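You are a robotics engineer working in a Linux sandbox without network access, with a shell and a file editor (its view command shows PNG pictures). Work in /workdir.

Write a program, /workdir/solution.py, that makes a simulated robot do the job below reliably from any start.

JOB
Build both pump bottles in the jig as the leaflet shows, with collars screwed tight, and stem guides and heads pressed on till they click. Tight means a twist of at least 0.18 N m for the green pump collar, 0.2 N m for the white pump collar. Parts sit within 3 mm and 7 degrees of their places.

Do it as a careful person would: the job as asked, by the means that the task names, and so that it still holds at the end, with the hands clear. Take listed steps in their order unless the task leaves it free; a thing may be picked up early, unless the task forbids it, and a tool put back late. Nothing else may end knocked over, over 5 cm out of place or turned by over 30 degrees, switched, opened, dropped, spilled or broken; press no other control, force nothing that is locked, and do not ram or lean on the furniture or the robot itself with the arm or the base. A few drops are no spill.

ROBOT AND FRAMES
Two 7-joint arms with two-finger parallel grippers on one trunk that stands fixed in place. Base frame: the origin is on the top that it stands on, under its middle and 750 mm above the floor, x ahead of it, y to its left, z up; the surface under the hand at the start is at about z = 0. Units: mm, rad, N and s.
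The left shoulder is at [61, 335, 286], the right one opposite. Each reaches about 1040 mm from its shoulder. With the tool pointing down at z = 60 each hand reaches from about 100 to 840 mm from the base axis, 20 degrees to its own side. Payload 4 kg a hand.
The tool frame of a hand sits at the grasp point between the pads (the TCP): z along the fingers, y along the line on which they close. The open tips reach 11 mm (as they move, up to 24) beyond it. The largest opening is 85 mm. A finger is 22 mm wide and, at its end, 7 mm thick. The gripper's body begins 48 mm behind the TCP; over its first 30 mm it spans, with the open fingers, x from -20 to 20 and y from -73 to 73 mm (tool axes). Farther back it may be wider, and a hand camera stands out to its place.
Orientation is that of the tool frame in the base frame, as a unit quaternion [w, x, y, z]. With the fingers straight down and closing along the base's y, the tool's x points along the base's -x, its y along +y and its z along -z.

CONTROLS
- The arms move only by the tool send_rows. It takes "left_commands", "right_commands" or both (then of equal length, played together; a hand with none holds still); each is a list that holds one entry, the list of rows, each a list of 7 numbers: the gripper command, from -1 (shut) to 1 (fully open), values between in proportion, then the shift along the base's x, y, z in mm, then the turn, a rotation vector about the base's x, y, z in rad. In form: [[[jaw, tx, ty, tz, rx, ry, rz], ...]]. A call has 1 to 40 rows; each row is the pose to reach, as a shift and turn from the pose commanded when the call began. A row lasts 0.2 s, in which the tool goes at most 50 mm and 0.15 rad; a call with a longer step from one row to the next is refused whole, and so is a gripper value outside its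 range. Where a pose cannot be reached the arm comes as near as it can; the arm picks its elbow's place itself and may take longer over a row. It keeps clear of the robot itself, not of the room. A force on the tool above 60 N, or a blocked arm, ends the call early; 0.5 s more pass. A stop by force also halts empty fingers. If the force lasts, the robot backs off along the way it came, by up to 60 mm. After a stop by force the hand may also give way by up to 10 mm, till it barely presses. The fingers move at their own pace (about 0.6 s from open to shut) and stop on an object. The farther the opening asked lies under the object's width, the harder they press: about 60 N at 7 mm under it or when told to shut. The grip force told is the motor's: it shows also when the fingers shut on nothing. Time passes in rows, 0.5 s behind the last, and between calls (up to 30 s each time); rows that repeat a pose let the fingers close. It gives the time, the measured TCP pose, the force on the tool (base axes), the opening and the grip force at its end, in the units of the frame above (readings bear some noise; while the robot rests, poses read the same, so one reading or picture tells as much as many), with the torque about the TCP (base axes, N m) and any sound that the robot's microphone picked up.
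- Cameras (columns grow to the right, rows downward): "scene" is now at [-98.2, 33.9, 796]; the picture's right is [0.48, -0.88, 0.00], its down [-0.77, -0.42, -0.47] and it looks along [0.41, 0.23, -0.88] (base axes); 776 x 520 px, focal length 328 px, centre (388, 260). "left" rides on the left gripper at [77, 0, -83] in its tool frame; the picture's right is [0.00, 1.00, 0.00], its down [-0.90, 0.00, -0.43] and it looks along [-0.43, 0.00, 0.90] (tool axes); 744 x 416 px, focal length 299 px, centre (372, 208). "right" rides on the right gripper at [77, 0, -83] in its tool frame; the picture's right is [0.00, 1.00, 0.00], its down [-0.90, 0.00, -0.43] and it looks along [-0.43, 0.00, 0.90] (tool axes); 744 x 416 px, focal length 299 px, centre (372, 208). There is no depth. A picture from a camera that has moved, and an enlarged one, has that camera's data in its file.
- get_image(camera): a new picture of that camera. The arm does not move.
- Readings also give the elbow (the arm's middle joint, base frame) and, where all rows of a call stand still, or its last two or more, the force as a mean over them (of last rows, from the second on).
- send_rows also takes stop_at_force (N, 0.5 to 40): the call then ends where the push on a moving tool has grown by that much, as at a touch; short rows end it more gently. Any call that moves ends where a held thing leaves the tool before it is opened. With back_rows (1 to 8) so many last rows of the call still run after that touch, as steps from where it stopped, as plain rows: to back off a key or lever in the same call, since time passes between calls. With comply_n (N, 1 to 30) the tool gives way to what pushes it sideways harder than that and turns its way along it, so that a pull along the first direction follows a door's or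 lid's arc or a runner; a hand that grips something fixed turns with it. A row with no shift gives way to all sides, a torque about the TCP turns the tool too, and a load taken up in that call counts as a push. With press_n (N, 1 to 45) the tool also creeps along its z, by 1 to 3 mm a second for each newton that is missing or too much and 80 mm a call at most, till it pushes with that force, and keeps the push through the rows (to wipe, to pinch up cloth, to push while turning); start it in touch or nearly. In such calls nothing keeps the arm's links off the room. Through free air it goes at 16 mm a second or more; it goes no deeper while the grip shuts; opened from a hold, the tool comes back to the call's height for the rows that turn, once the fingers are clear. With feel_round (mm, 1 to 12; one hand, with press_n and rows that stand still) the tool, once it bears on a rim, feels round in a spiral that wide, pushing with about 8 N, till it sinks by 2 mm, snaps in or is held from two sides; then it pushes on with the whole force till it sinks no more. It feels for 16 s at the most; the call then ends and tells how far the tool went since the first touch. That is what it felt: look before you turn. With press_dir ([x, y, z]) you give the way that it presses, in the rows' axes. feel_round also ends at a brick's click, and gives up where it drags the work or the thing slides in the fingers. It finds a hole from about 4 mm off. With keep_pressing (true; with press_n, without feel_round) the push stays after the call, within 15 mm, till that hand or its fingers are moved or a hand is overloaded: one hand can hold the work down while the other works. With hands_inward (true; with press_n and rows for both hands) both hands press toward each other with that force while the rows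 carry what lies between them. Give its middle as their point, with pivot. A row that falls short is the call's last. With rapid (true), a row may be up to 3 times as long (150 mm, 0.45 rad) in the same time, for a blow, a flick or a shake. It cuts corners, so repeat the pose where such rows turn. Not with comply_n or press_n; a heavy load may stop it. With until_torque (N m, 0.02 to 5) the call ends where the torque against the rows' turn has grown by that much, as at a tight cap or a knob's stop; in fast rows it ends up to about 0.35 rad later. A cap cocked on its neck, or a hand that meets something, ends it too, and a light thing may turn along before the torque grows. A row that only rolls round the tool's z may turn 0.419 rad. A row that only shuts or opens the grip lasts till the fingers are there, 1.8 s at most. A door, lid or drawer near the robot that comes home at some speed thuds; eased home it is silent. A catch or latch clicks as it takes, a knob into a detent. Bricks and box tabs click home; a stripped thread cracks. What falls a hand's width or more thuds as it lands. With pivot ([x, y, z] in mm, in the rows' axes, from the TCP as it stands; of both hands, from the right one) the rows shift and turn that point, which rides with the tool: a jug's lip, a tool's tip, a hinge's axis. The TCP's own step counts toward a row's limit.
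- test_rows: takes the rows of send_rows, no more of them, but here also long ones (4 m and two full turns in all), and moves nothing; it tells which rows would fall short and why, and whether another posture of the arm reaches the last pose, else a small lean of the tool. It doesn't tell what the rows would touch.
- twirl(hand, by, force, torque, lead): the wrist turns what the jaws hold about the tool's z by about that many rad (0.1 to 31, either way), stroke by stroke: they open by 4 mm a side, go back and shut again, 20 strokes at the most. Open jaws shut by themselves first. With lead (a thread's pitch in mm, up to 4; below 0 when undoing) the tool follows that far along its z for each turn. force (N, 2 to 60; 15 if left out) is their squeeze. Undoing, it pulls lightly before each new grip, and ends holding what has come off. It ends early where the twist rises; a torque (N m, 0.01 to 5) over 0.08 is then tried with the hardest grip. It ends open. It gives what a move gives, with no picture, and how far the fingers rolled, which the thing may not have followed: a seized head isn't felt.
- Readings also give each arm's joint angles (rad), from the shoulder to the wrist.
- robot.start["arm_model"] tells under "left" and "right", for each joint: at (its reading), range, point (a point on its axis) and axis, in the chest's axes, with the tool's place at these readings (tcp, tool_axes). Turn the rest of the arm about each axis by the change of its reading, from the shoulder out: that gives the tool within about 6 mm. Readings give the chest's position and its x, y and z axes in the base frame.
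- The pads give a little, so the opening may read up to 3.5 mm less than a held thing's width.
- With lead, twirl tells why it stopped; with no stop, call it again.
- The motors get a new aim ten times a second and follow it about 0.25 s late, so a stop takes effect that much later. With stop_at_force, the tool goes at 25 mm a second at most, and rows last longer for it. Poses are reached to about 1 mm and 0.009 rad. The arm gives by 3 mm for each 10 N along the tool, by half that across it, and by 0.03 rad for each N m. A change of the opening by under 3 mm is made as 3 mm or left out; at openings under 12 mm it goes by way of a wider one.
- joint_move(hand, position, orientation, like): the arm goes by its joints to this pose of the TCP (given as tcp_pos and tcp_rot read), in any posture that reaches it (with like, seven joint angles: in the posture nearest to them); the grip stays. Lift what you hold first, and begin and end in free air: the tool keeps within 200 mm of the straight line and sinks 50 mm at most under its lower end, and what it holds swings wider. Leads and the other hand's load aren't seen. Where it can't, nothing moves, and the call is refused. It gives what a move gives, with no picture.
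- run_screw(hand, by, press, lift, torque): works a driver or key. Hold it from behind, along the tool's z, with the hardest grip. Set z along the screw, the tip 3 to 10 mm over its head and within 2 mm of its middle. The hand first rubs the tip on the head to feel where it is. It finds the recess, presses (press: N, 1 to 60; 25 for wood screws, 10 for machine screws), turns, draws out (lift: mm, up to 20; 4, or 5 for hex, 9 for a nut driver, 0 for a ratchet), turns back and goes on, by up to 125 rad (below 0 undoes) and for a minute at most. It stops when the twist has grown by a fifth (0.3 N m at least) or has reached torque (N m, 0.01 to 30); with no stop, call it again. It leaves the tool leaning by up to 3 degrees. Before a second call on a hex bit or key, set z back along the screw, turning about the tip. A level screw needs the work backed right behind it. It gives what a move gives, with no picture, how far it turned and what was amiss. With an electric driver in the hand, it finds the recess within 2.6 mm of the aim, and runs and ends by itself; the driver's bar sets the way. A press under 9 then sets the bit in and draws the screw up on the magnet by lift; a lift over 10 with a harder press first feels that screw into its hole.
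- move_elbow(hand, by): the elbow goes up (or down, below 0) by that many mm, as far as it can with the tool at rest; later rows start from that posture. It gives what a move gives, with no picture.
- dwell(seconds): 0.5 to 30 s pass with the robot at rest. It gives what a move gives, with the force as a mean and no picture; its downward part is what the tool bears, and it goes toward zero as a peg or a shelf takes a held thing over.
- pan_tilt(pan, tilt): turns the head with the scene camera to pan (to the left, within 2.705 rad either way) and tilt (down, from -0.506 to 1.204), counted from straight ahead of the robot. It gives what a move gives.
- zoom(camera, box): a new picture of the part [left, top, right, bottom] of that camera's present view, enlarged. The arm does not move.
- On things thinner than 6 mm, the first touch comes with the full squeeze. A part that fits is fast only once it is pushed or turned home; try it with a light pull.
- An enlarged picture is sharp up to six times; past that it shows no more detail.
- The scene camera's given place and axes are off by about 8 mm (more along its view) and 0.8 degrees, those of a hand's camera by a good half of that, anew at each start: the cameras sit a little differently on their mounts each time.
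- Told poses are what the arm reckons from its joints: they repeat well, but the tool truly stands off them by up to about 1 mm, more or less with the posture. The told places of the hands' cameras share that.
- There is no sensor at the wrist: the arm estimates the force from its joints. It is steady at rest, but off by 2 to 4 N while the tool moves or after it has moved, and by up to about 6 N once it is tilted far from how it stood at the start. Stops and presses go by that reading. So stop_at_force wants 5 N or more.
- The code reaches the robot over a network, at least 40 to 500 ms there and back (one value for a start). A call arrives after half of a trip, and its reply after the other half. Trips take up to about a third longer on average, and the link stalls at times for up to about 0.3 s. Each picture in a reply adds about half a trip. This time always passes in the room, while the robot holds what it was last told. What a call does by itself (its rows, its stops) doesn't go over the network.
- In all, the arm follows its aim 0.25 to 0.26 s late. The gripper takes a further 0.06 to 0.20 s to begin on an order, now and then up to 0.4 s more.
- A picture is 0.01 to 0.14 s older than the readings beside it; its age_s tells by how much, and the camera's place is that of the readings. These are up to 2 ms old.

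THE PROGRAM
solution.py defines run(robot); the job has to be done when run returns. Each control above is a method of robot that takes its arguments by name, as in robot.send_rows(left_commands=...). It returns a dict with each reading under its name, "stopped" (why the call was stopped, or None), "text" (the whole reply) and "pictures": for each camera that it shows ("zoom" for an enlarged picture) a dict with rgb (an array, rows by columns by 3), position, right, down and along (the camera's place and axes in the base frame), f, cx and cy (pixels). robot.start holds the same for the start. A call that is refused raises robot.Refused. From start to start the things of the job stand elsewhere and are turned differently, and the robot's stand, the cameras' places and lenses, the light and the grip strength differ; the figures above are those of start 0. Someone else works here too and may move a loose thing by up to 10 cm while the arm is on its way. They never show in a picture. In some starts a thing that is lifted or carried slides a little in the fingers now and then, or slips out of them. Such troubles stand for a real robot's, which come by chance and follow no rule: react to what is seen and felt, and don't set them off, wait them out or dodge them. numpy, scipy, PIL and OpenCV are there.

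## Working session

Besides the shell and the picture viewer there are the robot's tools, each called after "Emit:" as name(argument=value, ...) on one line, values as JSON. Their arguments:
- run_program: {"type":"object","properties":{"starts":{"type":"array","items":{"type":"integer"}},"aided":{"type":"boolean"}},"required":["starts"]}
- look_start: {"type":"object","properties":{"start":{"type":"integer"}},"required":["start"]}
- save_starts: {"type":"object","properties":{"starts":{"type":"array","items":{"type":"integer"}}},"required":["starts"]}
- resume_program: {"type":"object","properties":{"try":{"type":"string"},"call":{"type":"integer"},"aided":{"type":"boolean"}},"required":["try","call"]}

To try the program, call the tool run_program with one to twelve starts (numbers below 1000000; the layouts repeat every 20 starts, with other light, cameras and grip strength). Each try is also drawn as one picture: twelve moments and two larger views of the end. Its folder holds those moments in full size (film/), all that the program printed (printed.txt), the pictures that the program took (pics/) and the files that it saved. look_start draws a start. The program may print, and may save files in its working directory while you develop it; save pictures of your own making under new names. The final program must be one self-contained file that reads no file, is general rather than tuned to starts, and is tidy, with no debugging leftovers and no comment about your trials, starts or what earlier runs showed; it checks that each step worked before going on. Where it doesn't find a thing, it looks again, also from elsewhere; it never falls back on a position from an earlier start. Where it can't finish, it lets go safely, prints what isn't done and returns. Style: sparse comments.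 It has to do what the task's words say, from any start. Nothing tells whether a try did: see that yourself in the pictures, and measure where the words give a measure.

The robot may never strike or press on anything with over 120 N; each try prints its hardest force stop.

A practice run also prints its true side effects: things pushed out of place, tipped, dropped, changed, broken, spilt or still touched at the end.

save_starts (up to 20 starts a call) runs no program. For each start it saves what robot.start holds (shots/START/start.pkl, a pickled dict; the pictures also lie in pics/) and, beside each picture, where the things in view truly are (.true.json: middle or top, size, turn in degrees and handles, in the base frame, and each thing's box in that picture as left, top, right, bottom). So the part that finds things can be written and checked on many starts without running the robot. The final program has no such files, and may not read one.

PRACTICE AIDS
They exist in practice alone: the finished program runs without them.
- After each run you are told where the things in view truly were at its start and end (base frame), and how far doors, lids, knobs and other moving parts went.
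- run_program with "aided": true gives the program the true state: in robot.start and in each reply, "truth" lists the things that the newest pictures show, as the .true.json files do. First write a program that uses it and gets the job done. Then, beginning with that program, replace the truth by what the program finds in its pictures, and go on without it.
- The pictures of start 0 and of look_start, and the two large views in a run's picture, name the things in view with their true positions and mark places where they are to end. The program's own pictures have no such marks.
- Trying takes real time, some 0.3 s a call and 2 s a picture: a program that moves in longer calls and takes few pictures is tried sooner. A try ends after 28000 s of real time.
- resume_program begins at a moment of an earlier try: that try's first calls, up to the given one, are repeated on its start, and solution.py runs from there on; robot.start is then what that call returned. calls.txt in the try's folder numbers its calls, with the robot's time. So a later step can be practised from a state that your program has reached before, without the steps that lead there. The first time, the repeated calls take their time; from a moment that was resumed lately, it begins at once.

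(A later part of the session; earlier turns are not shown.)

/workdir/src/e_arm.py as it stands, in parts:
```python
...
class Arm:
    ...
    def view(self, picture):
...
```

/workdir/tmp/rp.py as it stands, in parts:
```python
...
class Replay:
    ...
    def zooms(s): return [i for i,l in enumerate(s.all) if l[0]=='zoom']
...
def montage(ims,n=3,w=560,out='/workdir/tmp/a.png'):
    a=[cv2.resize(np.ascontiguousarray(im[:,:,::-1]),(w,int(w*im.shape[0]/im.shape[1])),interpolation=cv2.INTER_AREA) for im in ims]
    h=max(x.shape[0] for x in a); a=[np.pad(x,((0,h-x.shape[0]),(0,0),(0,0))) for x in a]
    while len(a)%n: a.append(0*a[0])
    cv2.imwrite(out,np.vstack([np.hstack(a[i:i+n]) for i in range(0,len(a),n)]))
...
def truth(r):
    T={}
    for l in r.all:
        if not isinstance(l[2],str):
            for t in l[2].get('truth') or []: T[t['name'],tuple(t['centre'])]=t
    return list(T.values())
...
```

```bash
cd /workdir
cut -c1-200 runs/024_start19/out.txt | grep -v "gripped\|cal \|   at\|   gap" | sed 's/^\[[0-9]* /[/' | head -215
```

```text
[31s] fit [278.79 297.87 278.86 203.87] [-1.1   0.69 -3.22  0.38 -0.87 -0.04] [ 0.    0.01 -0.09] 0.119
[52s] board [353.32  61.37] 243.0 123.0 0.0
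[52s] found green collar [373.12  25.56   5.72] [-0. -0.  1.] 0.96
[52s] found white head [453.03  85.31  12.38] [ 0. -0.  1.] 0.94
[52s] found green guide [413.14  85.71   5.7 ] [0. 0. 1.] 0.94
[52s] found piston [338.   127.86  -0.08] [-0. -0.  1.] 0.91
[52s] found white guide [449.2  -22.54  -0.16] [-0. -0.  1.] 0.91
[52s] found green head [453.08  25.45  12.15] [ 0. -0.  1.] 0.91
[52s] found white collar [372.97  85.35   5.94] [-0.  0.  1.] 0.87
[52s] found piston [322.88  58.29   5.79] [-0. -0.  1.] 0.85
[52s] found spring [326.15 -13.92  -0.31] [ 0. -0.  1.] 0.84
[52s] found spring [279.98  69.22   5.5 ] [0. 0. 1.] 0.84
[99s] fit [278.42 297.09 278.52 203.09] [-1.66  3.8  -1.48 -0.26  0.87  0.36] [ 0.    0.05 -0.13] 0.167
[116s] found chamber [390.27 478.53  15.19] [-0. -0.  1.] 0.89
[116s] found chamber [381.65 408.89  15.11] [-0. -0.  1.] 0.85
[116s] found brown bottle [232.63 508.25   5.11] [ 0. -0.  1.] 0.78
[116s] found blue bottle [236.5  424.83   6.27] [0. 0. 1.] 0.63
[116s] plan 0.9967726282917055
[133s] take blue bottle left slant 0.25 37.0 [237.7  424.26   3.84] [-0.  0.  1.] [ 1.1  -0.54 -2.42 -0.   -0.    0.  ] 0.66
[146s]    in hand False [ 0. -2.  0.] 0.86 [-0.43  0.18 -0.34 -0.    0.   -0.  ]
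[146s]    sight [-0.8 -0.5  0. ] 0.97 [277.99 297.37]
[151s]    over [-0.02  0.91 36.4 ] [  0.09  -0.45 100.  ]
[157s]    felt [0.41 0.58 5.99] False [-1.  -1.2  0.5]
[162s]    check blue bottle [-0.33  0.09 -1.76  0.01 -0.   -0.  ] [0.84 0.93]
[162s] plan 0.7708213840679393
[172s] take brown bottle left slant 0.00 37.0 [234.48 508.42   3.68] [ 0. -0.  1.] [ 1.64  0.22 -1.43 -0.   -0.   -0.  ] 0.84
[187s]    in hand False [-1.5  0.   0. ] 0.91 [-0.39  0.24 -0.43 -0.    0.01  0.  ]
[187s]    sight [-0.7 -0.4  0. ] 1.0 [278.16 203.47]
[192s]    over [ 0.41 -0.49 35.71] [ -0.03  -0.05 100.  ]
[198s]    felt [-0.2  -0.14  6.01] False [ 0.3 -1.   0.6]
[204s]    check brown bottle [-0.52 -0.49 -1.71  0.01  0.    0.  ] [0.84 0.82]
[204s] plan 0.9646755829249081
[212s] take chamber left slant 0.00 32.6 [382.19 408.7   14.94] [-0.  0.  1.] [ 0.47 -0.13 -0.16 -0.   -0.   -0.  ] 0.84
[225s]    in hand False [0.  0.5 0. ] 0.82 [ 0.22  0.01 -0.06 -0.    0.   -0.  ]
[225s]    sight [-0.2 -0.6  0. ] 0.79 [277.46 296.85]
[230s]    over [ 0.37 -0.94 70.2 ] [  0.34   0.28 100.  ]
[233s]    TEXT send_rows ["stopped in row 13 (left hand): the force on the tool changed by as much as was asked; the commanded pose now lies on the row's line, as far along as the tool got"]
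[233s]    felt [ 0.77 -0.84 56.5 ] True [-0.3 -0.8  0.1]
[238s]    in hand False [0.  0.5 0. ] 0.82 [ 0.08 -0.01 -0.12 -0.    0.   -0.  ]
[238s]    sight [0.1 0.2 0. ] 0.8 [277.56 297.05]
[242s]    over [-0.7   0.2  69.73] [ -0.01  -0.13 100.  ]
[251s]    felt [ 0.51  0.46 16.43] False [-0.4 -1.5  4.5]
[259s]    bore [330.07 241.42 300.87] 109
[259s]    check chamber [-0.47 -0.64 -0.46  0.01 -0.01 -0.  ] [0.85 0.88]
[259s] plan 0.8793431229724713
[266s] take chamber left slant 0.00 32.6 [390.6  478.6   15.05] [-0. -0.  1.] [ 0.21  0.22 -0.14 -0.   -0.   -0.  ] 0.86
[281s]    in hand False [ 0.5 -1.5  0. ] 0.73 [-0.1  -0.12 -0.3   0.    0.   -0.  ]
[281s]    sight [-0.3 -0.3  0. ] 0.84 [277.34 202.68]
[286s]    over [ 0.25 -0.2  69.96] [ -0.4  -0.  100. ]
[295s]    TEXT send_rows ["stopped in row 40 (left hand): the force on the tool changed by as much as was asked; the commanded pose now lies on the row's line, as far along as the tool got"]
[295s]    felt [ 0.16 -0.36 16.76] True [ 0.8 -0.1  0.5]
[302s]    bore [299.71 129.53 302.66] 132
[302s]    check chamber [-0.43 -0.53 -1.1   0.01 -0.   -0.  ] [0.89 0.85]
[302s] plan 2.055504353790964
[310s] take ball left slant 0.00 21.8 [252.29  24.9   13.45] [-0.  0.  1.] [-1.03 -1.46  0.35 -0.   -0.    0.  ] 0.71
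[324s]    in hand False [ 0.  -0.5 -0. ] 0.99 [-0.2   0.05 -0.16 -0.    0.    0.  ]
[324s]    sight [ 0.  -0.2  0. ] 0.85 [277.09 296.22]
[328s]    over [  0.21   0.37 146.01] [  0.     0.13 100.  ]
[330s]    felt [ -0.29   0.27 142.41] False [ 0.1 -1.1 -0.8]
[336s]    bore [296.89 222.32 187.19] 155
[336s]    check ball [ 0.34  0.49 -0.21  0.02 -0.02 -0.  ] [0.84 0.84]
[336s] plan 2.670516747911955
[349s] take ball right slant 0.00 21.8 [252.2   85.35  13.31] [0. 0. 1.] [-1.12 -1.02  0.21 -0.    0.    0.  ] 0.65
[362s]    in hand False [ 0.  0. -0.] 0.99 [-0.13 -0.01 -0.11 -0.    0.    0.  ]
[362s]    sight [0.7 0.5 0. ] 0.9 [277.61 202.66]
[366s]    over [  0.2    0.06 146.51] [  0.52   0.22 100.  ]
[368s]    felt [ -0.1    0.16 142.71] False [ 1.1 -1.1  1.8]
[374s]    bore [223.52 256.75 187.19] 179
[374s]    check ball [-0.24  0.21 -0.25  0.02 -0.02 -0.  ] [0.76 0.91]
[374s] plan 0.23330978508566835
[392s] take spring right slant 0.00 26.6 [325.9  -14.11  -0.59] [ 0. -0.  1.] [-0.24 -0.19 -0.27  0.    0.   -0.  ] 0.75
[406s]    in hand False [ 0.    1.   -0.15] 0.96 [-0.43  0.05 -0.12 -0.   -0.01 -0.  ]
[406s]    sight [ 0.4 -0.1  0. ] 0.87 [277.83 296.61]
[411s]    over [ -0.07   0.37 146.32] [ -0.5    0.41 100.  ]
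[414s]    felt [ -0.27   0.47 130.02] False [ 2.3 -0.6 -0.5]
[421s]    bore [201.81 305.15 199.79] 202
[421s]    check spring [ 0.61  0.37  0.7   0.02 -0.01 -0.  ] [0.77 0.89]
[421s] plan 0.3383632568074705
[434s] take spring right slant 0.00 26.6 [279.33  69.17   5.11] [0. 0. 1.] [-0.65 -0.06 -0.4   0.    0.   -0.  ] 0.64
[446s]    in hand False [-0.5  0.   0. ] 0.99 [-0.4   0.01 -0.32 -0.    0.   -0.  ]
[446s]    sight [ 0.4 -0.1  0. ] 0.84 [277.77 202.77]
[451s]    over [ -0.03   0.49 146.62] [ -0.07   0.03 100.  ]
[455s]    felt [ -0.63   0.19 129.12] False [0.9 0.3 2.2]
[461s]    bore [217.7  155.4  199.79] 225
[461s]    check spring [-0.08  0.14  0.12  0.01  0.01  0.  ] [0.77 0.86]
[461s] plan 0.18642659594793104
[477s] take piston right slant 0.00 21.0 [338.36 127.52   0.69] [-0. -0.  1.] [ 0.37 -0.37  0.77  0.    0.    0.  ] 0.94
[491s]    in hand False [0.  0.5 0. ] 0.95 [ 0.06  0.18  0.16 -0.   -0.01  0.  ]
[491s]    sight [-0.5 -0.2  0. ] 0.86 [277.94 296.78]
[496s]    over [ -0.2    0.15 144.83] [ -0.04  -0.09 100.  ]
[503s]    felt [ -0.5    0.05 114.03] False [0.6 0.1 4.9]
[511s]    check piston [-0.54  0.11 -0.22 -0.01 -0.01  0.  ] [0.84 0.71]
[511s] plan 0.19262506640812843
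[524s] take piston right slant 0.00 21.0 [322.81  58.23   7.34] [0. 0. 1.] [-0.03  0.02  1.55 -0.    0.    0.  ] 0.72
[541s]    in hand False [ 0.5   0.   -0.03] 0.95 [ 0.33  0.09  0.25 -0.   -0.   -0.  ]
[541s]    sight [-0.4 -0.2  0. ] 0.86 [277.29 202.71]
[545s]    over [  0.26  -0.32 145.29] [ -0.37   0.13 100.  ]
[552s]    felt [ -0.1    1.22 114.69] False [ 2.4 -1.7  6.2]
[559s]    check piston [-1.07  1.01 -1.   -0.02 -0.02 -0.  ] [0.91 0.72]
[559s] plan 0.2818752109680805
[567s] take green collar right slant 0.00 42.1 [372.81  25.15   6.67] [0. 0. 1.] [-0.31 -0.39  0.94 -0.    0.   -0.  ] 0.98
[580s]    in hand False [0. 0. 0.] 0.99 [ 0.06  0.06 -0.18  0.   -0.    0.  ]
[580s]    sight [ 0.2 -0.6  0. ] 0.79 [277.6  296.29]
[585s]    over [ -1.05   0.36 145.95] [  0.02   0.22 100.  ]
[590s]    TEXT send_rows ["stopped in row 17 (right hand): the force on the tool changed by as much as was asked; the commanded pose now lies on the row's line, as far along as the tool got"]
[590s]    felt [ -0.55   0.56 131.45] True [3.2 0.  1.9]
[594s]    in hand False [0. 0. 0.] 0.99 [ 0.07  0.01 -0.1   0.    0.    0.  ]
[594s]    sight [-0.1  0.1  0. ] 0.78 [277.5  296.39]
[598s]    over [  0.47   0.75 146.35] [  0.18  -0.39 100.  ]
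[604s]    TEXT send_rows ["stopped in row 24 (right hand): the force on the tool changed by as much as was asked; the commanded pose now lies on the row's line, as far along as the tool got"]
[604s]    felt [  0.6    1.03 122.15] True [ 1.  -1.5  2.4]
[609s]    check green collar [ 0.58  1.32  1.5   0.   -0.01 -0.  ] [0.89 0.99]
[609s] screw plan 4.6 left [0.87 0.   0.5 ] [ 0.53  1.07 -1.09  1.67  0.28  1.84 -0.8 ] [-0. -0.  1.] [ 1.24  0.98  0.    0.61 -0.    1.55  0.65] 0.9817477042468103
[632s]    hold 56.0 19.3 [ 0.  -0.1  1.9] [ 1.12 -0.21  0.12] [ 0.44  1.29 -0.89  1.64  0.45  1.63 -0.72]
[638s]    sight [-0.8 -0.4  0. ] 0.88 [277.28 297.31]
[646s]    stroke 0.98 0.98 [277.  298.2 146.9] -0.9 29.1 26.7 [ 0.5 -0.8  6.6] [0.06 0.16 0.01] [-0.14  0.02  0.18] None
[655s]    stroke 0.99 1.96 [277.4 297.5 144. ] -0.7 29.1 22.0 [-0.9  3.5  6.1] [-0.25  0.02 -0.11] [-0.01 -0.24  0.07] None
[666s]    stroke 0.98 2.95 [277.3 297.7 143.4] -1.2 29.1 22.1 [0.7 1.6 5.8] [0.09 0.41 0.11] [-0.12 -0.1   0.03] None
[676s]    stroke 0.98 3.93 [277.5 297.5 140.6] -0.6 28.8 21.7 [ 0.1 -0.5  6. ] [0.4  0.34 0.05] [-0.13 -0.14  0.09] None
[686s]    stroke 0.97 4.9 [276.5 297.8 140.2] -0.5 28.4 15.9 [-1.7  1.6  9.2] [ 0.14  0.25 -0.11] [-0.12 -0.22  0.06] None
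[698s]    stroke 0.97 5.88 [277.7 297.3 140.6] -1.0 28.8 21.1 [-0.4  2.5  7.1] [ 0.21  0.24 -0.03] [-0.06 -0.16  0.05] None
[709s]    stroke 0.98 6.85 [277.5 297.5 140.7] -0.7 28.8 21.5 [-1.7  0.4  6.8] [0.43 0.12 0.03] [-0.11 -0.13 -0.01] None
[720s]    stroke 0.98 7.83 [277.4 297.3 140.3] -0.8 29.1 22.2 [0.1 2.9 5.7] [-0.11  0.42  0.04] [ 0.05 -0.13 -0.12] None
[730s]    stroke 0.98 8.81 [277.  297.5 137.9] -0.4 29.1 27.5 [0.3 2.6 7. ] [0.09 0.4  0.17] [-0.02 -0.04 -0.12] None
[741s]    TEXT send_rows ['stopped in row 8 (right hand): the torque grew by the amount asked; the commanded pose is now the measured one']
[741s]    stroke 0.92 9.73 [277.3 297.8 138.9] -0.8 29.1 22.0 [1.7 0.5 1.8] [-0.03  0.4  -0.12] [-0.07 -0.13 -0.14] stopped in row 8 (right hand): the torque grew by the amount asked; the commande
[747s]    twists [np.float64(-0.09), np.float64(-0.09), np.float64(-0.05)] [ 0.04 -0.08 -0.21]
[753s]    twists [np.float64(-0.07), np.float64(-0.07), np.float64(-0.06)] [ 0.08 -0.07 -0.22]
[758s]    TEXT send_rows ['stopped in row 3 (right hand): the torque grew by the amount asked; the commanded pose is now the measured one']
[758s]    stroke 0.18 9.91 [277.8 297.7 141.9] 0.2 28.4 19.5 [0.8 0.4 1.5] [-0.24  0.22 -0.21] [0.02 0.07 0.14] stopped in row 3 (right hand): the torque grew by the amount asked; the commanded po
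[764s]    twists [np.float64(0.3), np.float64(0.22), np.float64(0.36)] [-0.17 -0.07 -0.37]
[770s]    twists [np.float64(-0.18), np.float64(-0.17), np.float64(-0.17)] [-0.17  0.08  0.14]
[781s] plan 0.35589711204488184
[793s] take white collar left slant 0.00 42.1 [372.09  84.81   6.77] [ 0. -0.  1.] [-0.88 -0.54  0.83  0.    0.   -0.  ] 0.88
[806s]    in hand False [0. 0. 0.] 0.89 [ 0.24 -0.04 -0.27  0.    0.   -0.  ]
[806s]    sight [ 0.6 -1.5  0. ] 0.78 [276.82 202.22]
[811s]    over [  0.32  -0.41 145.84] [  0.13   0.06 100.  ]
[815s]    TEXT send_rows ["stopped in row 17 (left hand): the force on the tool changed by as much as was asked; the commanded pose now lies on the row's line, as far along as the tool got"]
[815s]    felt [  0.72  -0.31 130.34] True [-0.5  0.3 -0.1]
[819s]    in hand False [0. 0. 0.] 0.9 [ 0.17 -0.01 -0.23  0.    0.   -0.  ]
[819s]    sight [0.  0.2 0. ] 0.76 [276.82 202.42]
[824s]    over [ -0.18  -0.26 146.27] [ -0.33   0.01 100.  ]
[828s]    TEXT send_rows ["stopped in row 17 (left hand): the force on the tool changed by as much as was asked; the commanded pose now lies on the row's line, as far along as the tool got"]
[828s]    felt [  0.75  -0.14 130.57] True [-0.6  0.   0.9]
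[832s]    over [  0.25  -0.5  145.67] [  0.06  -0.2  100.  ]
[837s]    TEXT send_rows ["stopped in row 22 (left hand): the force on the tool changed by as much as was asked; the commanded pose now lies on the row's line, as far along as the tool got"]
[837s]    felt [  0.75  -0.2  122.37] True [ 0.5 -0.2  1.4]
[842s]    check white collar [ 1.35  1.2   0.48  0.   -0.    0.  ] [0.85 0.94]
[842s] screw plan 2.6 left [-0.51 -0.61  0.61] [-1.4   0.46  0.    2.23  0.7   1.25  0.36] [0.04 0.19 0.98] [ 0.97  0.97  0.71  0.81 -0.55  1.71  0.08] 0.9817477042468103
[874s]    hold 55.2 16.8 [0.8 1.3 2.1] [0.23 0.17 0.65] [-1.41  0.84  0.02  2.27  0.85  0.93  0.04]
[879s]    sight [0.5 0.4 0. ] 0.79 [278.67 204.02]
[888s]    stroke 0.98 0.98 [282.  205.5 146.4] -0.5 28.8 25.3 [-0.8  0.   6.4] [-0.4  -0.1   0.12] [-0.42  0.24  0.13] None
[898s]    stroke 0.98 1.96 [281.3 205.5 146.5] -0.7 28.4 21.5 [ 2.5 -2.8  6.8] [ 0.    0.17 -0.09] [-0.4   0.28  0.05] None
[907s]    stroke 0.98 2.94 [281.7 205.6 143.4] -0.8 28.8 21.0 [-1.7 -2.   5.9] [ 0.33 -0.03 -0.06] [-0.3  0.3  0.1] None
[917s]    stroke 0.98 3.93 [281.9 205.6 142.6] -0.9 28.8 20.6 [-0.2 -0.6  8.4] [ 0.02  0.19 -0.01] [-0.33  0.35  0.09] None
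[926s]    stroke 0.98 4.91 [282.  205.3 141.8] -0.6 29.1 22.4 [ 0.7 -0.4  4.4] [ 0.35  0.31 -0.02] [-0.33  0.29  0.12] None
[935s]    stroke 0.98 5.88 [282.1 205.4 140.9] -0.8 29.1 22.1 [-2.4 -0.2  5.8] [ 0.   -0.16  0.05] [-0.18  0.23  0.19] None
[945s]    TEXT send_rows ['stopped in row 3 (right hand): the torque grew by the amount asked; the commanded pose is now the measured one']
[945s]    stroke 0.14 6.03 [280.4 207.2 142.2] -0.1 29.1 21.5 [1.5 1.2 1.3] [ 0.01  0.36 -0.32] [-0.25  0.2   0.14] stopped in row 3 (right hand): the torque grew by the amount asked; the commande
[950s]    twists [np.float64(-0.18), np.float64(-0.17), np.float64(-0.17)] [-0.26  0.2   0.11]
[956s]    twists [np.float64(-0.18), np.float64(-0.17), np.float64(-0.18)] [-0.26  0.22  0.12]
[962s]    stroke 0.98 7.01 [282.4 205.5 141.9] -1.0 28.4 16.6 [ 0.9 -2.2  8.8] [ 0.03  0.05 -0.2 ] [-0.24  0.25  0.15] None
[973s]    stroke 0.99 8.0 [282.3 205.7 142. ] -0.6 28.8 21.6 [ 2.6 -1.1  5.3] [-0.46 -0.02 -0.03] [-0.17  0.17  0.21] None
[983s]    stroke 0.98 8.98 [281.8 205.6 137.7] -0.7 29.1 21.2 [ 3.2 -1.6  7.8] [-0.42  0.34 -0.07] [-0.28  0.15  0.16] None
[994s]    TEXT send_rows ['stopped in row 8 (right hand): the torque grew by the amount asked; the commanded pose is now the measured one']
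[994s]    stroke 0.95 9.93 [282.5 205.9 139.7] -0.7 29.1 25.8 [ 2.9 -1.   1.1] [ 0.08  0.35 -0.32] [-0.33  0.26  0.47] stopped in row 8 (right hand): the torque grew by the amount asked; the comma
[1000s]    twists [np.float64(0.0), np.float64(-0.01), np.float64(0.04)] [-0.47  0.02 -0.13]
[1005s]    twists [np.float64(-0.1), np.float64(-0.1), np.float64(-0.1)] [-0.23  0.22  0.14]
[1011s]    TEXT send_rows ['stopped in row 2 (right hand): the torque grew by the amount asked; the commanded pose is now the measured one']
[1011s]    stroke 0.07 10.0 [279.3 208.  140.6] 0.1 28.8 20.6 [ 2.1 -1.1  0.2] [ 0.14  0.45 -0.4 ] [-0.28  0.41  0.67] stopped in row 2 (right hand): the torque grew by the amount asked; the comma
[1016s]    twists [np.float64(0.2), np.float64(0.17), np.float64(0.13)] [ 0.    0.24 -0.04]
[1022s]    twists [np.float64(-0.14), np.float64(-0.12), np.float64(-0.13)] [-0.24  0.16  0.16]
[1026s]    TEXT send_rows ['stopped in row 3 (right hand): the torque grew by the amount asked; the commanded pose is now the measured one']
[1026s]    stroke 0.22 10.21 [280.4 208.6 140.2] -0.8 28.8 19.8 [ 4.2 -0.5  1.6] [ 0.22  0.45 -0.5 ] [-0.1   0.28  0.35] stopped in row 3 (right hand): the torque grew by the amount asked; the com
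[1032s]    twists [np.float64(0.18), np.float64(0.11), np.float64(0.13)] [-0.26  0.12 -0.09]
[1037s]    twists [np.float64(-0.22), np.float64(-0.22), np.float64(-0.22)] [-0.15  0.24  0.14]
[1048s] plan 1.35428206008601
[1059s] take green guide left slant 0.00 36.6 [412.35  84.94   6.82] [-0.  0.  1.] [-0.79 -0.77  1.13 -0.   -0.    0.  ] 0.99
[1074s]    in hand False [0. 0. 0.] 0.95 [ 0.12  0.    0.13 -0.   -0.   -0.  ]
[1074s]    sight [ 0.7 -0.6  0. ] 0.87 [277.98 296.71]
[1078s]    over [  0.4   -0.02 170.4 ] [  0.29  -0.34 100.  ]
[1086s]    TEXT send_rows ["stopped in row 33 (left hand): the force on the tool changed by as much as was asked; the commanded pose now lies on the row's line, as far along as the tool got"]
[1086s]    felt [  0.3   -0.22 135.5 ] True [-0.5  0.3  1.8]
[1088s]    press 10 [  0.78  -0.43 135.  ] [-0.9  1.4 11.1]
[1090s]    press 17 [  1.11  -0.17 135.1 ] [-1.9  0.6 17. ]
[1093s]    press 24 [  0.99   0.03 134.9 ] [-2.7  0.3 24.2]
[1095s]    TEXT send_rows ['heard: snap']
[1095s]    press 31 [  1.37   0.02 134.2 ] [-2.7  0.9 32.2]
[1102s]    check green guide [-0.58 -0.46 -0.65  0.04 -0.01 -0.  ] [0.66 0.7 ]
[1102s] plan 1.1400956440702723
[1111s] take white guide left slant 0.00 36.6 [448.65 -23.24  -0.03] [-0. -0.  1.] [-0.55 -0.71  0.13  0.    0.    0.  ] 0.98
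[1124s]    in hand False [ 0.   -0.5  -0.03] 0.73 [-0.16 -0.02 -0.44 -0.   -0.    0.  ]
[1124s]    sight [-1.5 -1.3  0. ] 0.79 [277.17 202.72]
[1129s]    over [ -0.11   0.45 170.71] [ -0.11  -0.18 100.  ]
[1136s]    TEXT send_rows ["stopped in row 34 (left hand): the force on the tool changed by as much as was asked; the commanded pose now lies on the row's line, as far along as the tool got"]
[1136s]    felt [  0.79   0.05 135.01] True [ 0.  -0.4  1.6]
[1139s]    press 10 [  1.58  -0.42 134.81] [-0.6 -0.6 10.5]
[1141s]    press 17 [  1.26  -0.61 134.51] [ 0.7 -0.1 15.2]
[1144s]    TEXT send_rows ['heard: snap']
[1144s]    press 24 [  1.01  -0.22 133.61] [-0.2 -0.2 22.8]
[1151s]    check white guide [ 0.92  0.21  0.61  0.01 -0.02 -0.  ] [0.53 0.56]
[1151s] plan 0.6315173422664363
[1158s] take green head left slant 0.00 37.0 [451.98  24.71  12.46] [-0.  0.  1.] [-1.11 -0.71  0.31 -0.   -0.    0.  ] 0.99
[1172s]    in hand False [0.   0.   0.03] 0.94 [-0.33 -0.01  0.44  0.    0.    0.01]
[1172s]    sight [0.  0.9 0. ] 0.72 [277.4  297.15]
[1176s]    over [ -0.06   0.17 171.12] [ -0.1   -0.09 100.  ]
[1179s]    TEXT send_rows ["stopped in row 8 (left hand): the force on the tool changed by as much as was asked; the commanded pose now lies on the row's line, as far along as the tool got"]
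[1179s]    felt [  0.54  -0.63 165.22] True [ 0.6 -0.4  0.3]
[1181s]    press 10 [  1.2   -0.28 164.12] [0.3 0.  9.5]
[1184s]    press 17 [  1.4   -0.98 162.52] [-0.9  0.  16.6]
[1186s]    TEXT send_rows ['heard: snap']
[1186s]    press 24 [  1.55  -0.72 158.32] [-1.8  0.  23.4]
[1193s]    check green head [ 0.71 -0.69 -0.65 -0.01  0.    0.  ] [0.78 0.89]
[1193s] plan 0.47382170724291167
[1201s] take white head left slant 0.00 37.0 [451.6   85.03  13.42] [-0. -0.  1.] [-1.44 -0.27  1.04 -0.   -0.   -0.  ] 0.91
```

```bash
cd /workdir && cat > tmp/o.sh <<'E'
# sh tmp/o.sh RUN  -> condensed log
cut -c1-190 /workdir/runs/$1/out.txt | grep -v "gripped\|cal \|   at\|   gap\|TEXT.*stopped in row\|bore\|found\|^  File\|^    \|^Trace" | sed 's/^\[\([0-9]*\) [0-9]*s\]/\1/; s/np.float64//g; s/  */ /g; s/\[ /[/g; s/ \]/]/g'
E
sh tmp/o.sh 024_start15 | tail -32; echo; sh tmp/o.sh 024_start9 | tail -34; echo; sh tmp/o.sh 024_start100 | tail -8;  echo; sh tmp/o.sh 024_start121 | tail -8; echo; sh tmp/o.sh 024_start106 | tail -5
```

```text
71 sight [-0.7 0. 0.] 1.0 [277.01 202.86]
74 over [-0.45 -0.23 35.88] [0.17 0.08 100.]
75 felt [0.15 -0.53 5.58] False [0.7 0.9 1.4]
80 check brown bottle [-0.26 -0.29 -0.89 -0. -0. -0.] [0.93 0.87]
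80 plan 1.110092443663775
85 take chamber left slant 0.00 32.6 [357.23 477.59 11.1] [-0. 0. 1.] [1.13 -0.78 -3.78 -0. -0. -0.] 0.4
92 in hand False [0.5 -2. 0.] 0.73 [-0.06 0.46 -0.41 -0.01 0.01 -0.]
92 sight [0.1 0.2 0.] 0.79 [276.59 295.95]
95 over [0.37 -0.15 70.82] [-0.05 0.16 100.]
96 felt [0.27 -0.35 52.62] True [1.1 -1.9 2.9]
100 in hand False [0. 0. 0.] 0.84 [0.15 0.08 -0.19 -0. 0. 0.]
100 sight [0.1 0.6 0.] 0.79 [276.69 296.55]
103 over [-0.71 0.09 70.4] [0.59 -0.02 100.]
104 felt [-0.41 -0.31 53.] True [-1.7 -1.1 1.5]
107 over [-0.57 -0.12 70.] [0.59 -0.02 100.]
108 felt [0.23 0.08 53.2] True [1. 1.6 1.1]
111 over [-0.47 0.01 70.1] [0.31 -0.1 100.]
112 felt [0.93 -0.29 52.9] True [0.4 0.4 1.8]
115 over [0.71 -0.76 69.61] [-0.48 0.11 100.]
116 felt [1.11 -0.86 53.11] True [-1. 0.1 1.6]
119 over [-1.12 -0.48 69.8] [0.94 -0.21 100.]
120 felt [-0.62 -0.28 52.7] True [-1.9 -0.7 3.3]
123 over [0.36 -0.21 70.01] [-0.31 0.02 100.]
124 felt [0.33 0.14 52.91] True [0.4 0.8 1.]
127 over [0.98 -0.23 69.91] [-0.75 0.03 100.]
128 felt [1.28 -0.23 53.11] True [-0.3 -0.9 1.8]
131 over [-0.5 -0.7 69.61] [-0.02 0.54 100.]
132 felt [0.9 -1.3 53.11] True [2.1 -1.4 3.4]
135 over [0.05 -0.23 70.] [-0.13 -0.08 100.]
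136 felt [0.25 -0.43 53.2] True [1.4 -0.8 2.]
<run_path>.Trouble: the chamber does not go in
137 cpu 25

550 stroke 0.06 10.42 [278. 206.9 141.1] -0.3 28.9 20.5 [0.3 2.2 -1.1] [-0.39 0.37 -0.19] [-0.16 0.02 0.4] stopped in row 2 (right hand): the torque grew by the amount aske
554 twists [(0.15), (0.17), (0.07)] [-0.37 -0.21 0.09]
558 twists [(-0.2), (-0.2), (-0.2)] [-0.12 0.08 0.33]
589 plan 2.3292274583211796
595 take green guide left slant 0.20 36.6 [292.62 130.47 4.53] [0.14 -0.65 0.75] [0.55 0.63 -2.99 0.25 -0.03 -0.07] 0.78
595 TROUBLE the green guide has to be taken another way
622 plan 2.114517410647649
628 take green guide left slant 0.20 36.6 [292.68 130.42 4.32] [0.12 -0.65 0.75] [0.28 0.45 -3.79 0.25 -0.04 -0.07] 0.78
635 in hand True [2. 3. 0.] 0.53 [1.56 0.12 3.32 0. -0.01 0.]
635 sight [1.4 1. 0.] 0.95 [275.8 298.81]
638 over [0.38 0.54 172.04] [-0.08 0.14 100.]
639 felt [1.28 0.04 170.24] True [-2.1 0.6 1.9]
643 in hand False [0. 0.5 0.] 0.52 [-0. 0.14 0.07 -0. -0. -0.]
643 sight [0.4 -0.2 0.] 0.96 [276.2 298.61]
646 over [-0.02 0.47 171.77] [0.22 -0.09 100.]
647 felt [0.18 -0.33 169.87] True [-0.9 3.1 2.5]
650 over [0.51 -0.52 170.53] [-0.95 -0.14 100.]
651 felt [1.11 0.38 162.53] True [-1.7 1.3 3.1]
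654 over [0.54 -0.39 170.89] [-0.15 0.42 100.]
655 felt [1.19 -0.05 170.7] True [-0.9 2.9 4.2]
658 over [-0.32 0.41 170.87] [0.22 -0.09 100.]
659 felt [0.44 0.25 162.65] True [-2.1 1.5 4.]
662 over [-0.28 0.18 171.6] [-0.51 0.64 100.]
663 felt [0.78 -0.06 170.29] True [-1.6 1.2 1.9]
666 over [0.19 -0.48 171.57] [0.22 -0.09 100.]
667 felt [0.39 -0.28 150.07] True [-0.4 1.5 4.3]
670 over [-0.39 -0.12 170.9] [-0.51 0.64 100.]
671 felt [0.41 -0.22 171.] True [-2.7 0.8 2.3]
674 over [0.43 0.48 170.97] [0.22 -0.09 100.]
675 felt [1.79 0.52 170.75] True [-2.7 0.4 3.]
678 over [-0.57 0.46 170.37] [0.22 -0.09 100.]
679 felt [0.33 0.26 162.37] True [-2.2 0.9 1.2]
<run_path>.Trouble: the green guide does not go in
680 cpu 135

53 over [0.07 -0.12 35.98] [-0.16 -0.09 100.]
54 felt [0.74 -0.21 6.08] False [-0.3 0.6 1.4]
59 check blue bottle [-0.15 -0.2 -1.99 0.01 0. 0.] [0.92 0.96]
59 plan 2.0300127415155202
65 take brown bottle right slant 0.80 37.0 [153.98 506.69 5.16] [0. -0. 1.] [0.69 0.58 -1.56 -0. -0. -0.] 0.93
70 TROUBLE the right hand did not get through (it fell short)
<run_path>.Trouble: the right hand did not get through (it fell short)
70 cpu 23

228 plan 4.73562010196908
233 take spring right slant 1.32 26.6 [320.65 0.13 5.7] [-0.01 -1. 0.] [0.23 0.22 -0.7 -0. 0. 0.] 0.83
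233 TROUBLE the spring has to be taken another way
234 plan 4.926311605962521
239 take spring right slant 1.32 26.6 [320.49 0.21 5.79] [-0.01 -1. 0.] [-0.17 0.07 0.09 0. -0. -0.] 0.83
239 TROUBLE the spring has to be taken another way
AttributeError: 'NoneType' object has no attribute 'kind'
240 cpu 48

213 plan 5.259530210954984
218 take spring right slant 1.32 26.6 [438.3 -35.94 9.37] [0.05 1. -0.] [-0.84 0.55 4.22 -0. 0. -0.03] 0.71
222 TROUBLE the spring is not between the fingers
<run_path>.Trouble: the spring is not between the fingers
222 cpu 46
```

```bash
cd /workdir && grep "found" runs/024_start9/out.txt | cut -c1-100 | head -10; cat > tmp/t3.py <<'PY'
from tmp.rp import *
r=Replay('024_start9')
for t in truth(r):
    if 'guide' in t['name'] and 'green' in t['name']: print(t)
r2=Replay('024_start15')
for i in range(80,92): print(i,r2.all[i][0])
ims=[]
for rr,ids in ((r,range(590,640)),(r2,range(80,93))):
    for i in rr.zooms():
        if i in ids: v=rr.view(i); ims.append(v.rgb); print(i,v.side,v.eye)
montage(ims,3,620)
print(Replay('024_start100').all[69][2]['text'][:1500])
PY
python3 -m tmp.t3
```

```text
[19 57s] found green collar [371.01  24.63   6.37] [0. 0. 1.] 0.98
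[19 57s] found green guide [292.6  123.03   5.21] [0.01 0.44 0.9 ] 0.97
[19 57s] found piston [272.67 -13.57   0.92] [-0. -0.  1.] 0.96
[19 57s] found piston [358.88 126.79   0.37] [-0. -0.  1.] 0.94
[19 57s] found white guide [349.83 -26.2    0.61] [0. 0. 1.] 0.93
[19 57s] found white head [450.68  84.62  12.31] [ 0. -0.  1.] 0.92
[19 57s] found green head [322.37  35.31   5.96] [ 0. -0.  1.] 0.91
[19 57s] found white collar [370.69  84.29   6.41] [-0.  0.  1.] 0.89
[19 57s] found spring [230.13  58.     6.95] [0. 0. 1.] 0.8
[38 124s] found chamber [430.3  419.8   14.59] [-0.  0.  1.] 0.72
{'name': 'green stem guide', 'centre': [294.0, 126.0, 11.0], 'size': [24.0, 24.0, 12.0], 'yaw': 167.0, 'tilt': 26, 'foot_top_z': [-1.0, 22.0]}
{'name': 'green stem guide', 'centre': [294.0, 126.0, 10.0], 'size': [24.0, 24.0, 12.0], 'yaw': 167.0, 'tilt': 26, 'foot_top_z': [-1.0, 22.0]}
{'name': 'green stem guide', 'centre': [293.0, 127.0, 11.0], 'size': [24.0, 24.0, 12.0], 'yaw': 167.0, 'tilt': 30, 'foot_top_z': [-1.0, 24.0]}
{'name': 'green stem guide', 'centre': [293.0, 128.0, 34.0], 'size': [24.0, 24.0, 12.0], 'yaw': 167.0, 'tilt': 30, 'foot_top_z': [21.0, 46.0]}
{'name': 'green stem guide', 'centre': [292.0, 128.0, 200.0], 'size': [24.0, 24.0, 12.0], 'yaw': 167.0, 'tilt': 30, 'foot_top_z': [188.0, 213.0]}
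{'name': 'green stem guide', 'centre': [292.0, 339.0, 191.0], 'size': [24.0, 24.0, 12.0], 'yaw': 145.0, 'tilt': 71, 'foot_top_z': [174.0, 207.0]}
{'name': 'green stem guide', 'centre': [278.0, 302.0, 186.0], 'size': [24.0, 24.0, 12.0], 'yaw': 145.0, 'tilt': 72, 'foot_top_z': [169.0, 203.0]}
{'name': 'green stem guide', 'centre': [277.0, 302.0, 181.0], 'size': [24.0, 24.0, 12.0], 'yaw': 145.0, 'tilt': 72, 'foot_top_z': [164.0, 197.0]}
{'name': 'green stem guide', 'centre': [278.0, 302.0, 182.0], 'size': [24.0, 24.0, 12.0], 'yaw': 145.0, 'tilt': 72, 'foot_top_z': [165.0, 198.0]}
{'name': 'green stem guide', 'centre': [279.0, 302.0, 180.0], 'size': [24.0, 24.0, 12.0], 'yaw': 145.0, 'tilt': 72, 'foot_top_z': [164.0, 197.0]}
{'name': 'green stem guide', 'centre': [278.0, 301.0, 183.0], 'size': [24.0, 24.0, 12.0], 'yaw': 145.0, 'tilt': 72, 'foot_top_z': [166.0, 200.0]}
{'name': 'green stem guide', 'centre': [291.0, 340.0, 191.0], 'size': [24.0, 24.0, 12.0], 'yaw': 145.0, 'tilt': 71, 'foot_top_z': [174.0, 208.0]}
{'name': 'green stem guide', 'centre': [290.0, 340.0, 191.0], 'size': [24.0, 24.0, 12.0], 'yaw': 145.0, 'tilt': 71, 'foot_top_z': [174.0, 208.0]}
{'name': 'green stem guide', 'centre': [277.0, 301.0, 186.0], 'size': [24.0, 24.0, 12.0], 'yaw': 145.0, 'tilt': 72, 'foot_top_z': [169.0, 203.0]}
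{'name': 'green stem guide', 'centre': [278.0, 302.0, 181.0], 'size': [24.0, 24.0, 12.0], 'yaw': 145.0, 'tilt': 72, 'foot_top_z': [164.0, 197.0]}
{'name': 'green stem guide', 'centre': [279.0, 301.0, 180.0], 'size': [24.0, 24.0, 12.0], 'yaw': 145.0, 'tilt': 72, 'foot_top_z': [163.0, 197.0]}
{'name': 'green stem guide', 'centre': [278.0, 301.0, 184.0], 'size': [24.0, 24.0, 12.0], 'yaw': 145.0, 'tilt': 72, 'foot_top_z': [167.0, 201.0]}
{'name': 'green stem guide', 'centre': [279.0, 303.0, 181.0], 'size': [24.0, 24.0, 12.0], 'yaw': 145.0, 'tilt': 72, 'foot_top_z': [164.0, 198.0]}
{'name': 'green stem guide', 'centre': [280.0, 303.0, 172.0], 'size': [24.0, 24.0, 12.0], 'yaw': 145.0, 'tilt': 72, 'foot_top_z': [155.0, 189.0]}
{'name': 'green stem guide', 'centre': [280.0, 303.0, 175.0], 'size': [24.0, 24.0, 12.0], 'yaw': 145.0, 'tilt': 72, 'foot_top_z': [158.0, 192.0]}
{'name': 'green stem guide', 'centre': [277.0, 301.0, 181.0], 'size': [24.0, 24.0, 12.0], 'yaw': 145.0, 'tilt': 72, 'foot_top_z': [164.0, 198.0]}
{'name': 'green stem guide', 'centre': [278.0, 301.0, 181.0], 'size': [24.0, 24.0, 12.0], 'yaw': 145.0, 'tilt': 72, 'foot_top_z': [164.0, 198.0]}
{'name': 'green stem guide', 'centre': [279.0, 301.0, 181.0], 'size': [24.0, 24.0, 12.0], 'yaw': 145.0, 'tilt': 72, 'foot_top_z': [164.0, 198.0]}
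{'name': 'green stem guide', 'centre': [278.0, 300.0, 183.0], 'size': [24.0, 24.0, 12.0], 'yaw': 145.0, 'tilt': 72, 'foot_top_z': [166.0, 200.0]}
{'name': 'green stem guide', 'centre': [277.0, 303.0, 181.0], 'size': [24.0, 24.0, 12.0], 'yaw': 145.0, 'tilt': 72, 'foot_top_z': [164.0, 197.0]}
{'name': 'green stem guide', 'centre': [278.0, 302.0, 172.0], 'size': [24.0, 24.0, 12.0], 'yaw': 145.0, 'tilt': 72, 'foot_top_z': [156.0, 189.0]}
{'name': 'green stem guide', 'centre': [278.0, 302.0, 175.0], 'size': [24.0, 24.0, 12.0], 'yaw': 145.0, 'tilt': 72, 'foot_top_z': [158.0, 192.0]}
{'name': 'green stem guide', 'centre': [280.0, 301.0, 180.0], 'size': [24.0, 24.0, 12.0], 'yaw': 145.0, 'tilt': 72, 'foot_top_z': [163.0, 197.0]}
{'name': 'green stem guide', 'centre': [279.0, 301.0, 183.0], 'size': [24.0, 24.0, 12.0], 'yaw': 145.0, 'tilt': 72, 'foot_top_z': [166.0, 200.0]}
{'name': 'green stem guide', 'centre': [277.0, 303.0, 180.0], 'size': [24.0, 24.0, 12.0], 'yaw': 145.0, 'tilt': 72, 'foot_top_z': [164.0, 197.0]}
{'name': 'green stem guide', 'centre': [278.0, 303.0, 181.0], 'size': [24.0, 24.0, 12.0], 'yaw': 145.0, 'tilt': 72, 'foot_top_z': [164.0, 198.0]}
{'name': 'green stem guide', 'centre': [278.0, 303.0, 160.0], 'size': [24.0, 24.0, 12.0], 'yaw': 145.0, 'tilt': 73, 'foot_top_z': [143.0, 177.0]}
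{'name': 'green stem guide', 'centre': [278.0, 303.0, 163.0], 'size': [24.0, 24.0, 12.0], 'yaw': 145.0, 'tilt': 73, 'foot_top_z': [146.0, 180.0]}
{'name': 'green stem guide', 'centre': [278.0, 300.0, 181.0], 'size': [24.0, 24.0, 12.0], 'yaw': 145.0, 'tilt': 73, 'foot_top_z': [164.0, 198.0]}
{'name': 'green stem guide', 'centre': [279.0, 300.0, 181.0], 'size': [24.0, 24.0, 12.0], 'yaw': 145.0, 'tilt': 73, 'foot_top_z': [164.0, 197.0]}
{'name': 'green stem guide', 'centre': [279.0, 300.0, 183.0], 'size': [24.0, 24.0, 12.0], 'yaw': 145.0, 'tilt': 73, 'foot_top_z': [166.0, 200.0]}
{'name': 'green stem guide', 'centre': [276.0, 301.0, 180.0], 'size': [24.0, 24.0, 12.0], 'yaw': 145.0, 'tilt': 73, 'foot_top_z': [164.0, 197.0]}
{'name': 'green stem guide', 'centre': [277.0, 301.0, 180.0], 'size': [24.0, 24.0, 12.0], 'yaw': 145.0, 'tilt': 73, 'foot_top_z': [164.0, 197.0]}
{'name': 'green stem guide', 'centre': [278.0, 302.0, 180.0], 'size': [24.0, 24.0, 12.0], 'yaw': 145.0, 'tilt': 73, 'foot_top_z': [164.0, 197.0]}
{'name': 'green stem guide', 'centre': [277.0, 302.0, 184.0], 'size': [24.0, 24.0, 12.0], 'yaw': 145.0, 'tilt': 73, 'foot_top_z': [167.0, 201.0]}
{'name': 'green stem guide', 'centre': [279.0, 302.0, 181.0], 'size': [24.0, 24.0, 12.0], 'yaw': 145.0, 'tilt': 73, 'foot_top_z': [164.0, 198.0]}
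{'name': 'green stem guide', 'centre': [280.0, 302.0, 180.0], 'size': [24.0, 24.0, 12.0], 'yaw': 145.0, 'tilt': 73, 'foot_top_z': [163.0, 197.0]}
{'name': 'green stem guide', 'centre': [281.0, 302.0, 172.0], 'size': [24.0, 24.0, 12.0], 'yaw': 145.0, 'tilt': 73, 'foot_top_z': [155.0, 189.0]}
{'name': 'green stem guide', 'centre': [280.0, 302.0, 175.0], 'size': [24.0, 24.0, 12.0], 'yaw': 145.0, 'tilt': 73, 'foot_top_z': [158.0, 192.0]}
80 send_rows
81 joint_move
82 zoom
83 send_rows
84 zoom
85 send_rows
86 send_rows
87 send_rows
88 send_rows
89 send_rows
90 joint_move
91 zoom
592 left [311.01  92.24 265.96]
594 left [345.36  20.23 142.74]
598 right [366.86  -7.43 304.62]
600 right [429.97 202.74 302.63]
602 right [218.85 258.5  305.53]
604 right [162.07  48.18 305.91]
606 right [421.41 -78.29 305.34]
608 right [483.81 131.08 303.16]
610 right [273.95 188.14 305.29]
612 right [267.71 -77.68 304.17]
615 left [386.93 117.18 307.02]
617 left [444.07 329.91 305.02]
619 left [267.02 326.53 334.74]
621 left [171.59 170.44 305.33]
625 left [310.1   91.87 265.8 ]
627 left [342.14  18.46 143.4 ]
634 left [273.88 290.1  309.37]
82 left [353.53 480.15 298.76]
84 left [296.21 536.42 298.91]
91 left [255.62 326.69 388.22]
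time: 172.3
left_tcp_pos: [435.6, 330.5, 763.8]
left_tcp_rot: [0.495, 0.438, 0.68, 0.317]
left_ft_force: [-3.1, -1.2, 7.5]
left_wrist_torque: [0.29, 0.38, 0.0]
left_finger_gap: 85.0
left_grasp_force: 0.1
left_joint angles: [-0.021, -0.417, 0.002, 1.344, -0.03, 0.956, -1.974]
left_elbow: [-110.9, 331.9, 669.9]
right_tcp_pos: [162.7, 494.8, 166.7]
right_tcp_rot: [-0.369, 0.32, 0.861, 0.141]
right_ft_force: [-1.4, 1.5, 0.6]
right_wrist_torque: [-0.35, -0.21, -0.02]
right_finger_gap: 24.6
right_grasp_force: 38.3
right_joint angles: [1.196, 1.419, 0.326, 0.047, -1.093, 1.41, 1.271]
right_elbow: [218.1, 54.9, 348.0]
right hand out of reach, approached as far as the arm can: row 1 (row 1: joint 4 at its end (1 is at the shoulder); short by 18.0 mm and 0.0 rad)
right joints allow a turn about the tool's z of: [4.363, -1.745]
chest position: [0.0, -0.0, 285.8]
chest axes: [[1.0, 0.0, 0.0], [0.0, 1.0, 0.0], [0.0, 0.0, 1.0]]
head pan, tilt: [0.639, 1.182]
```

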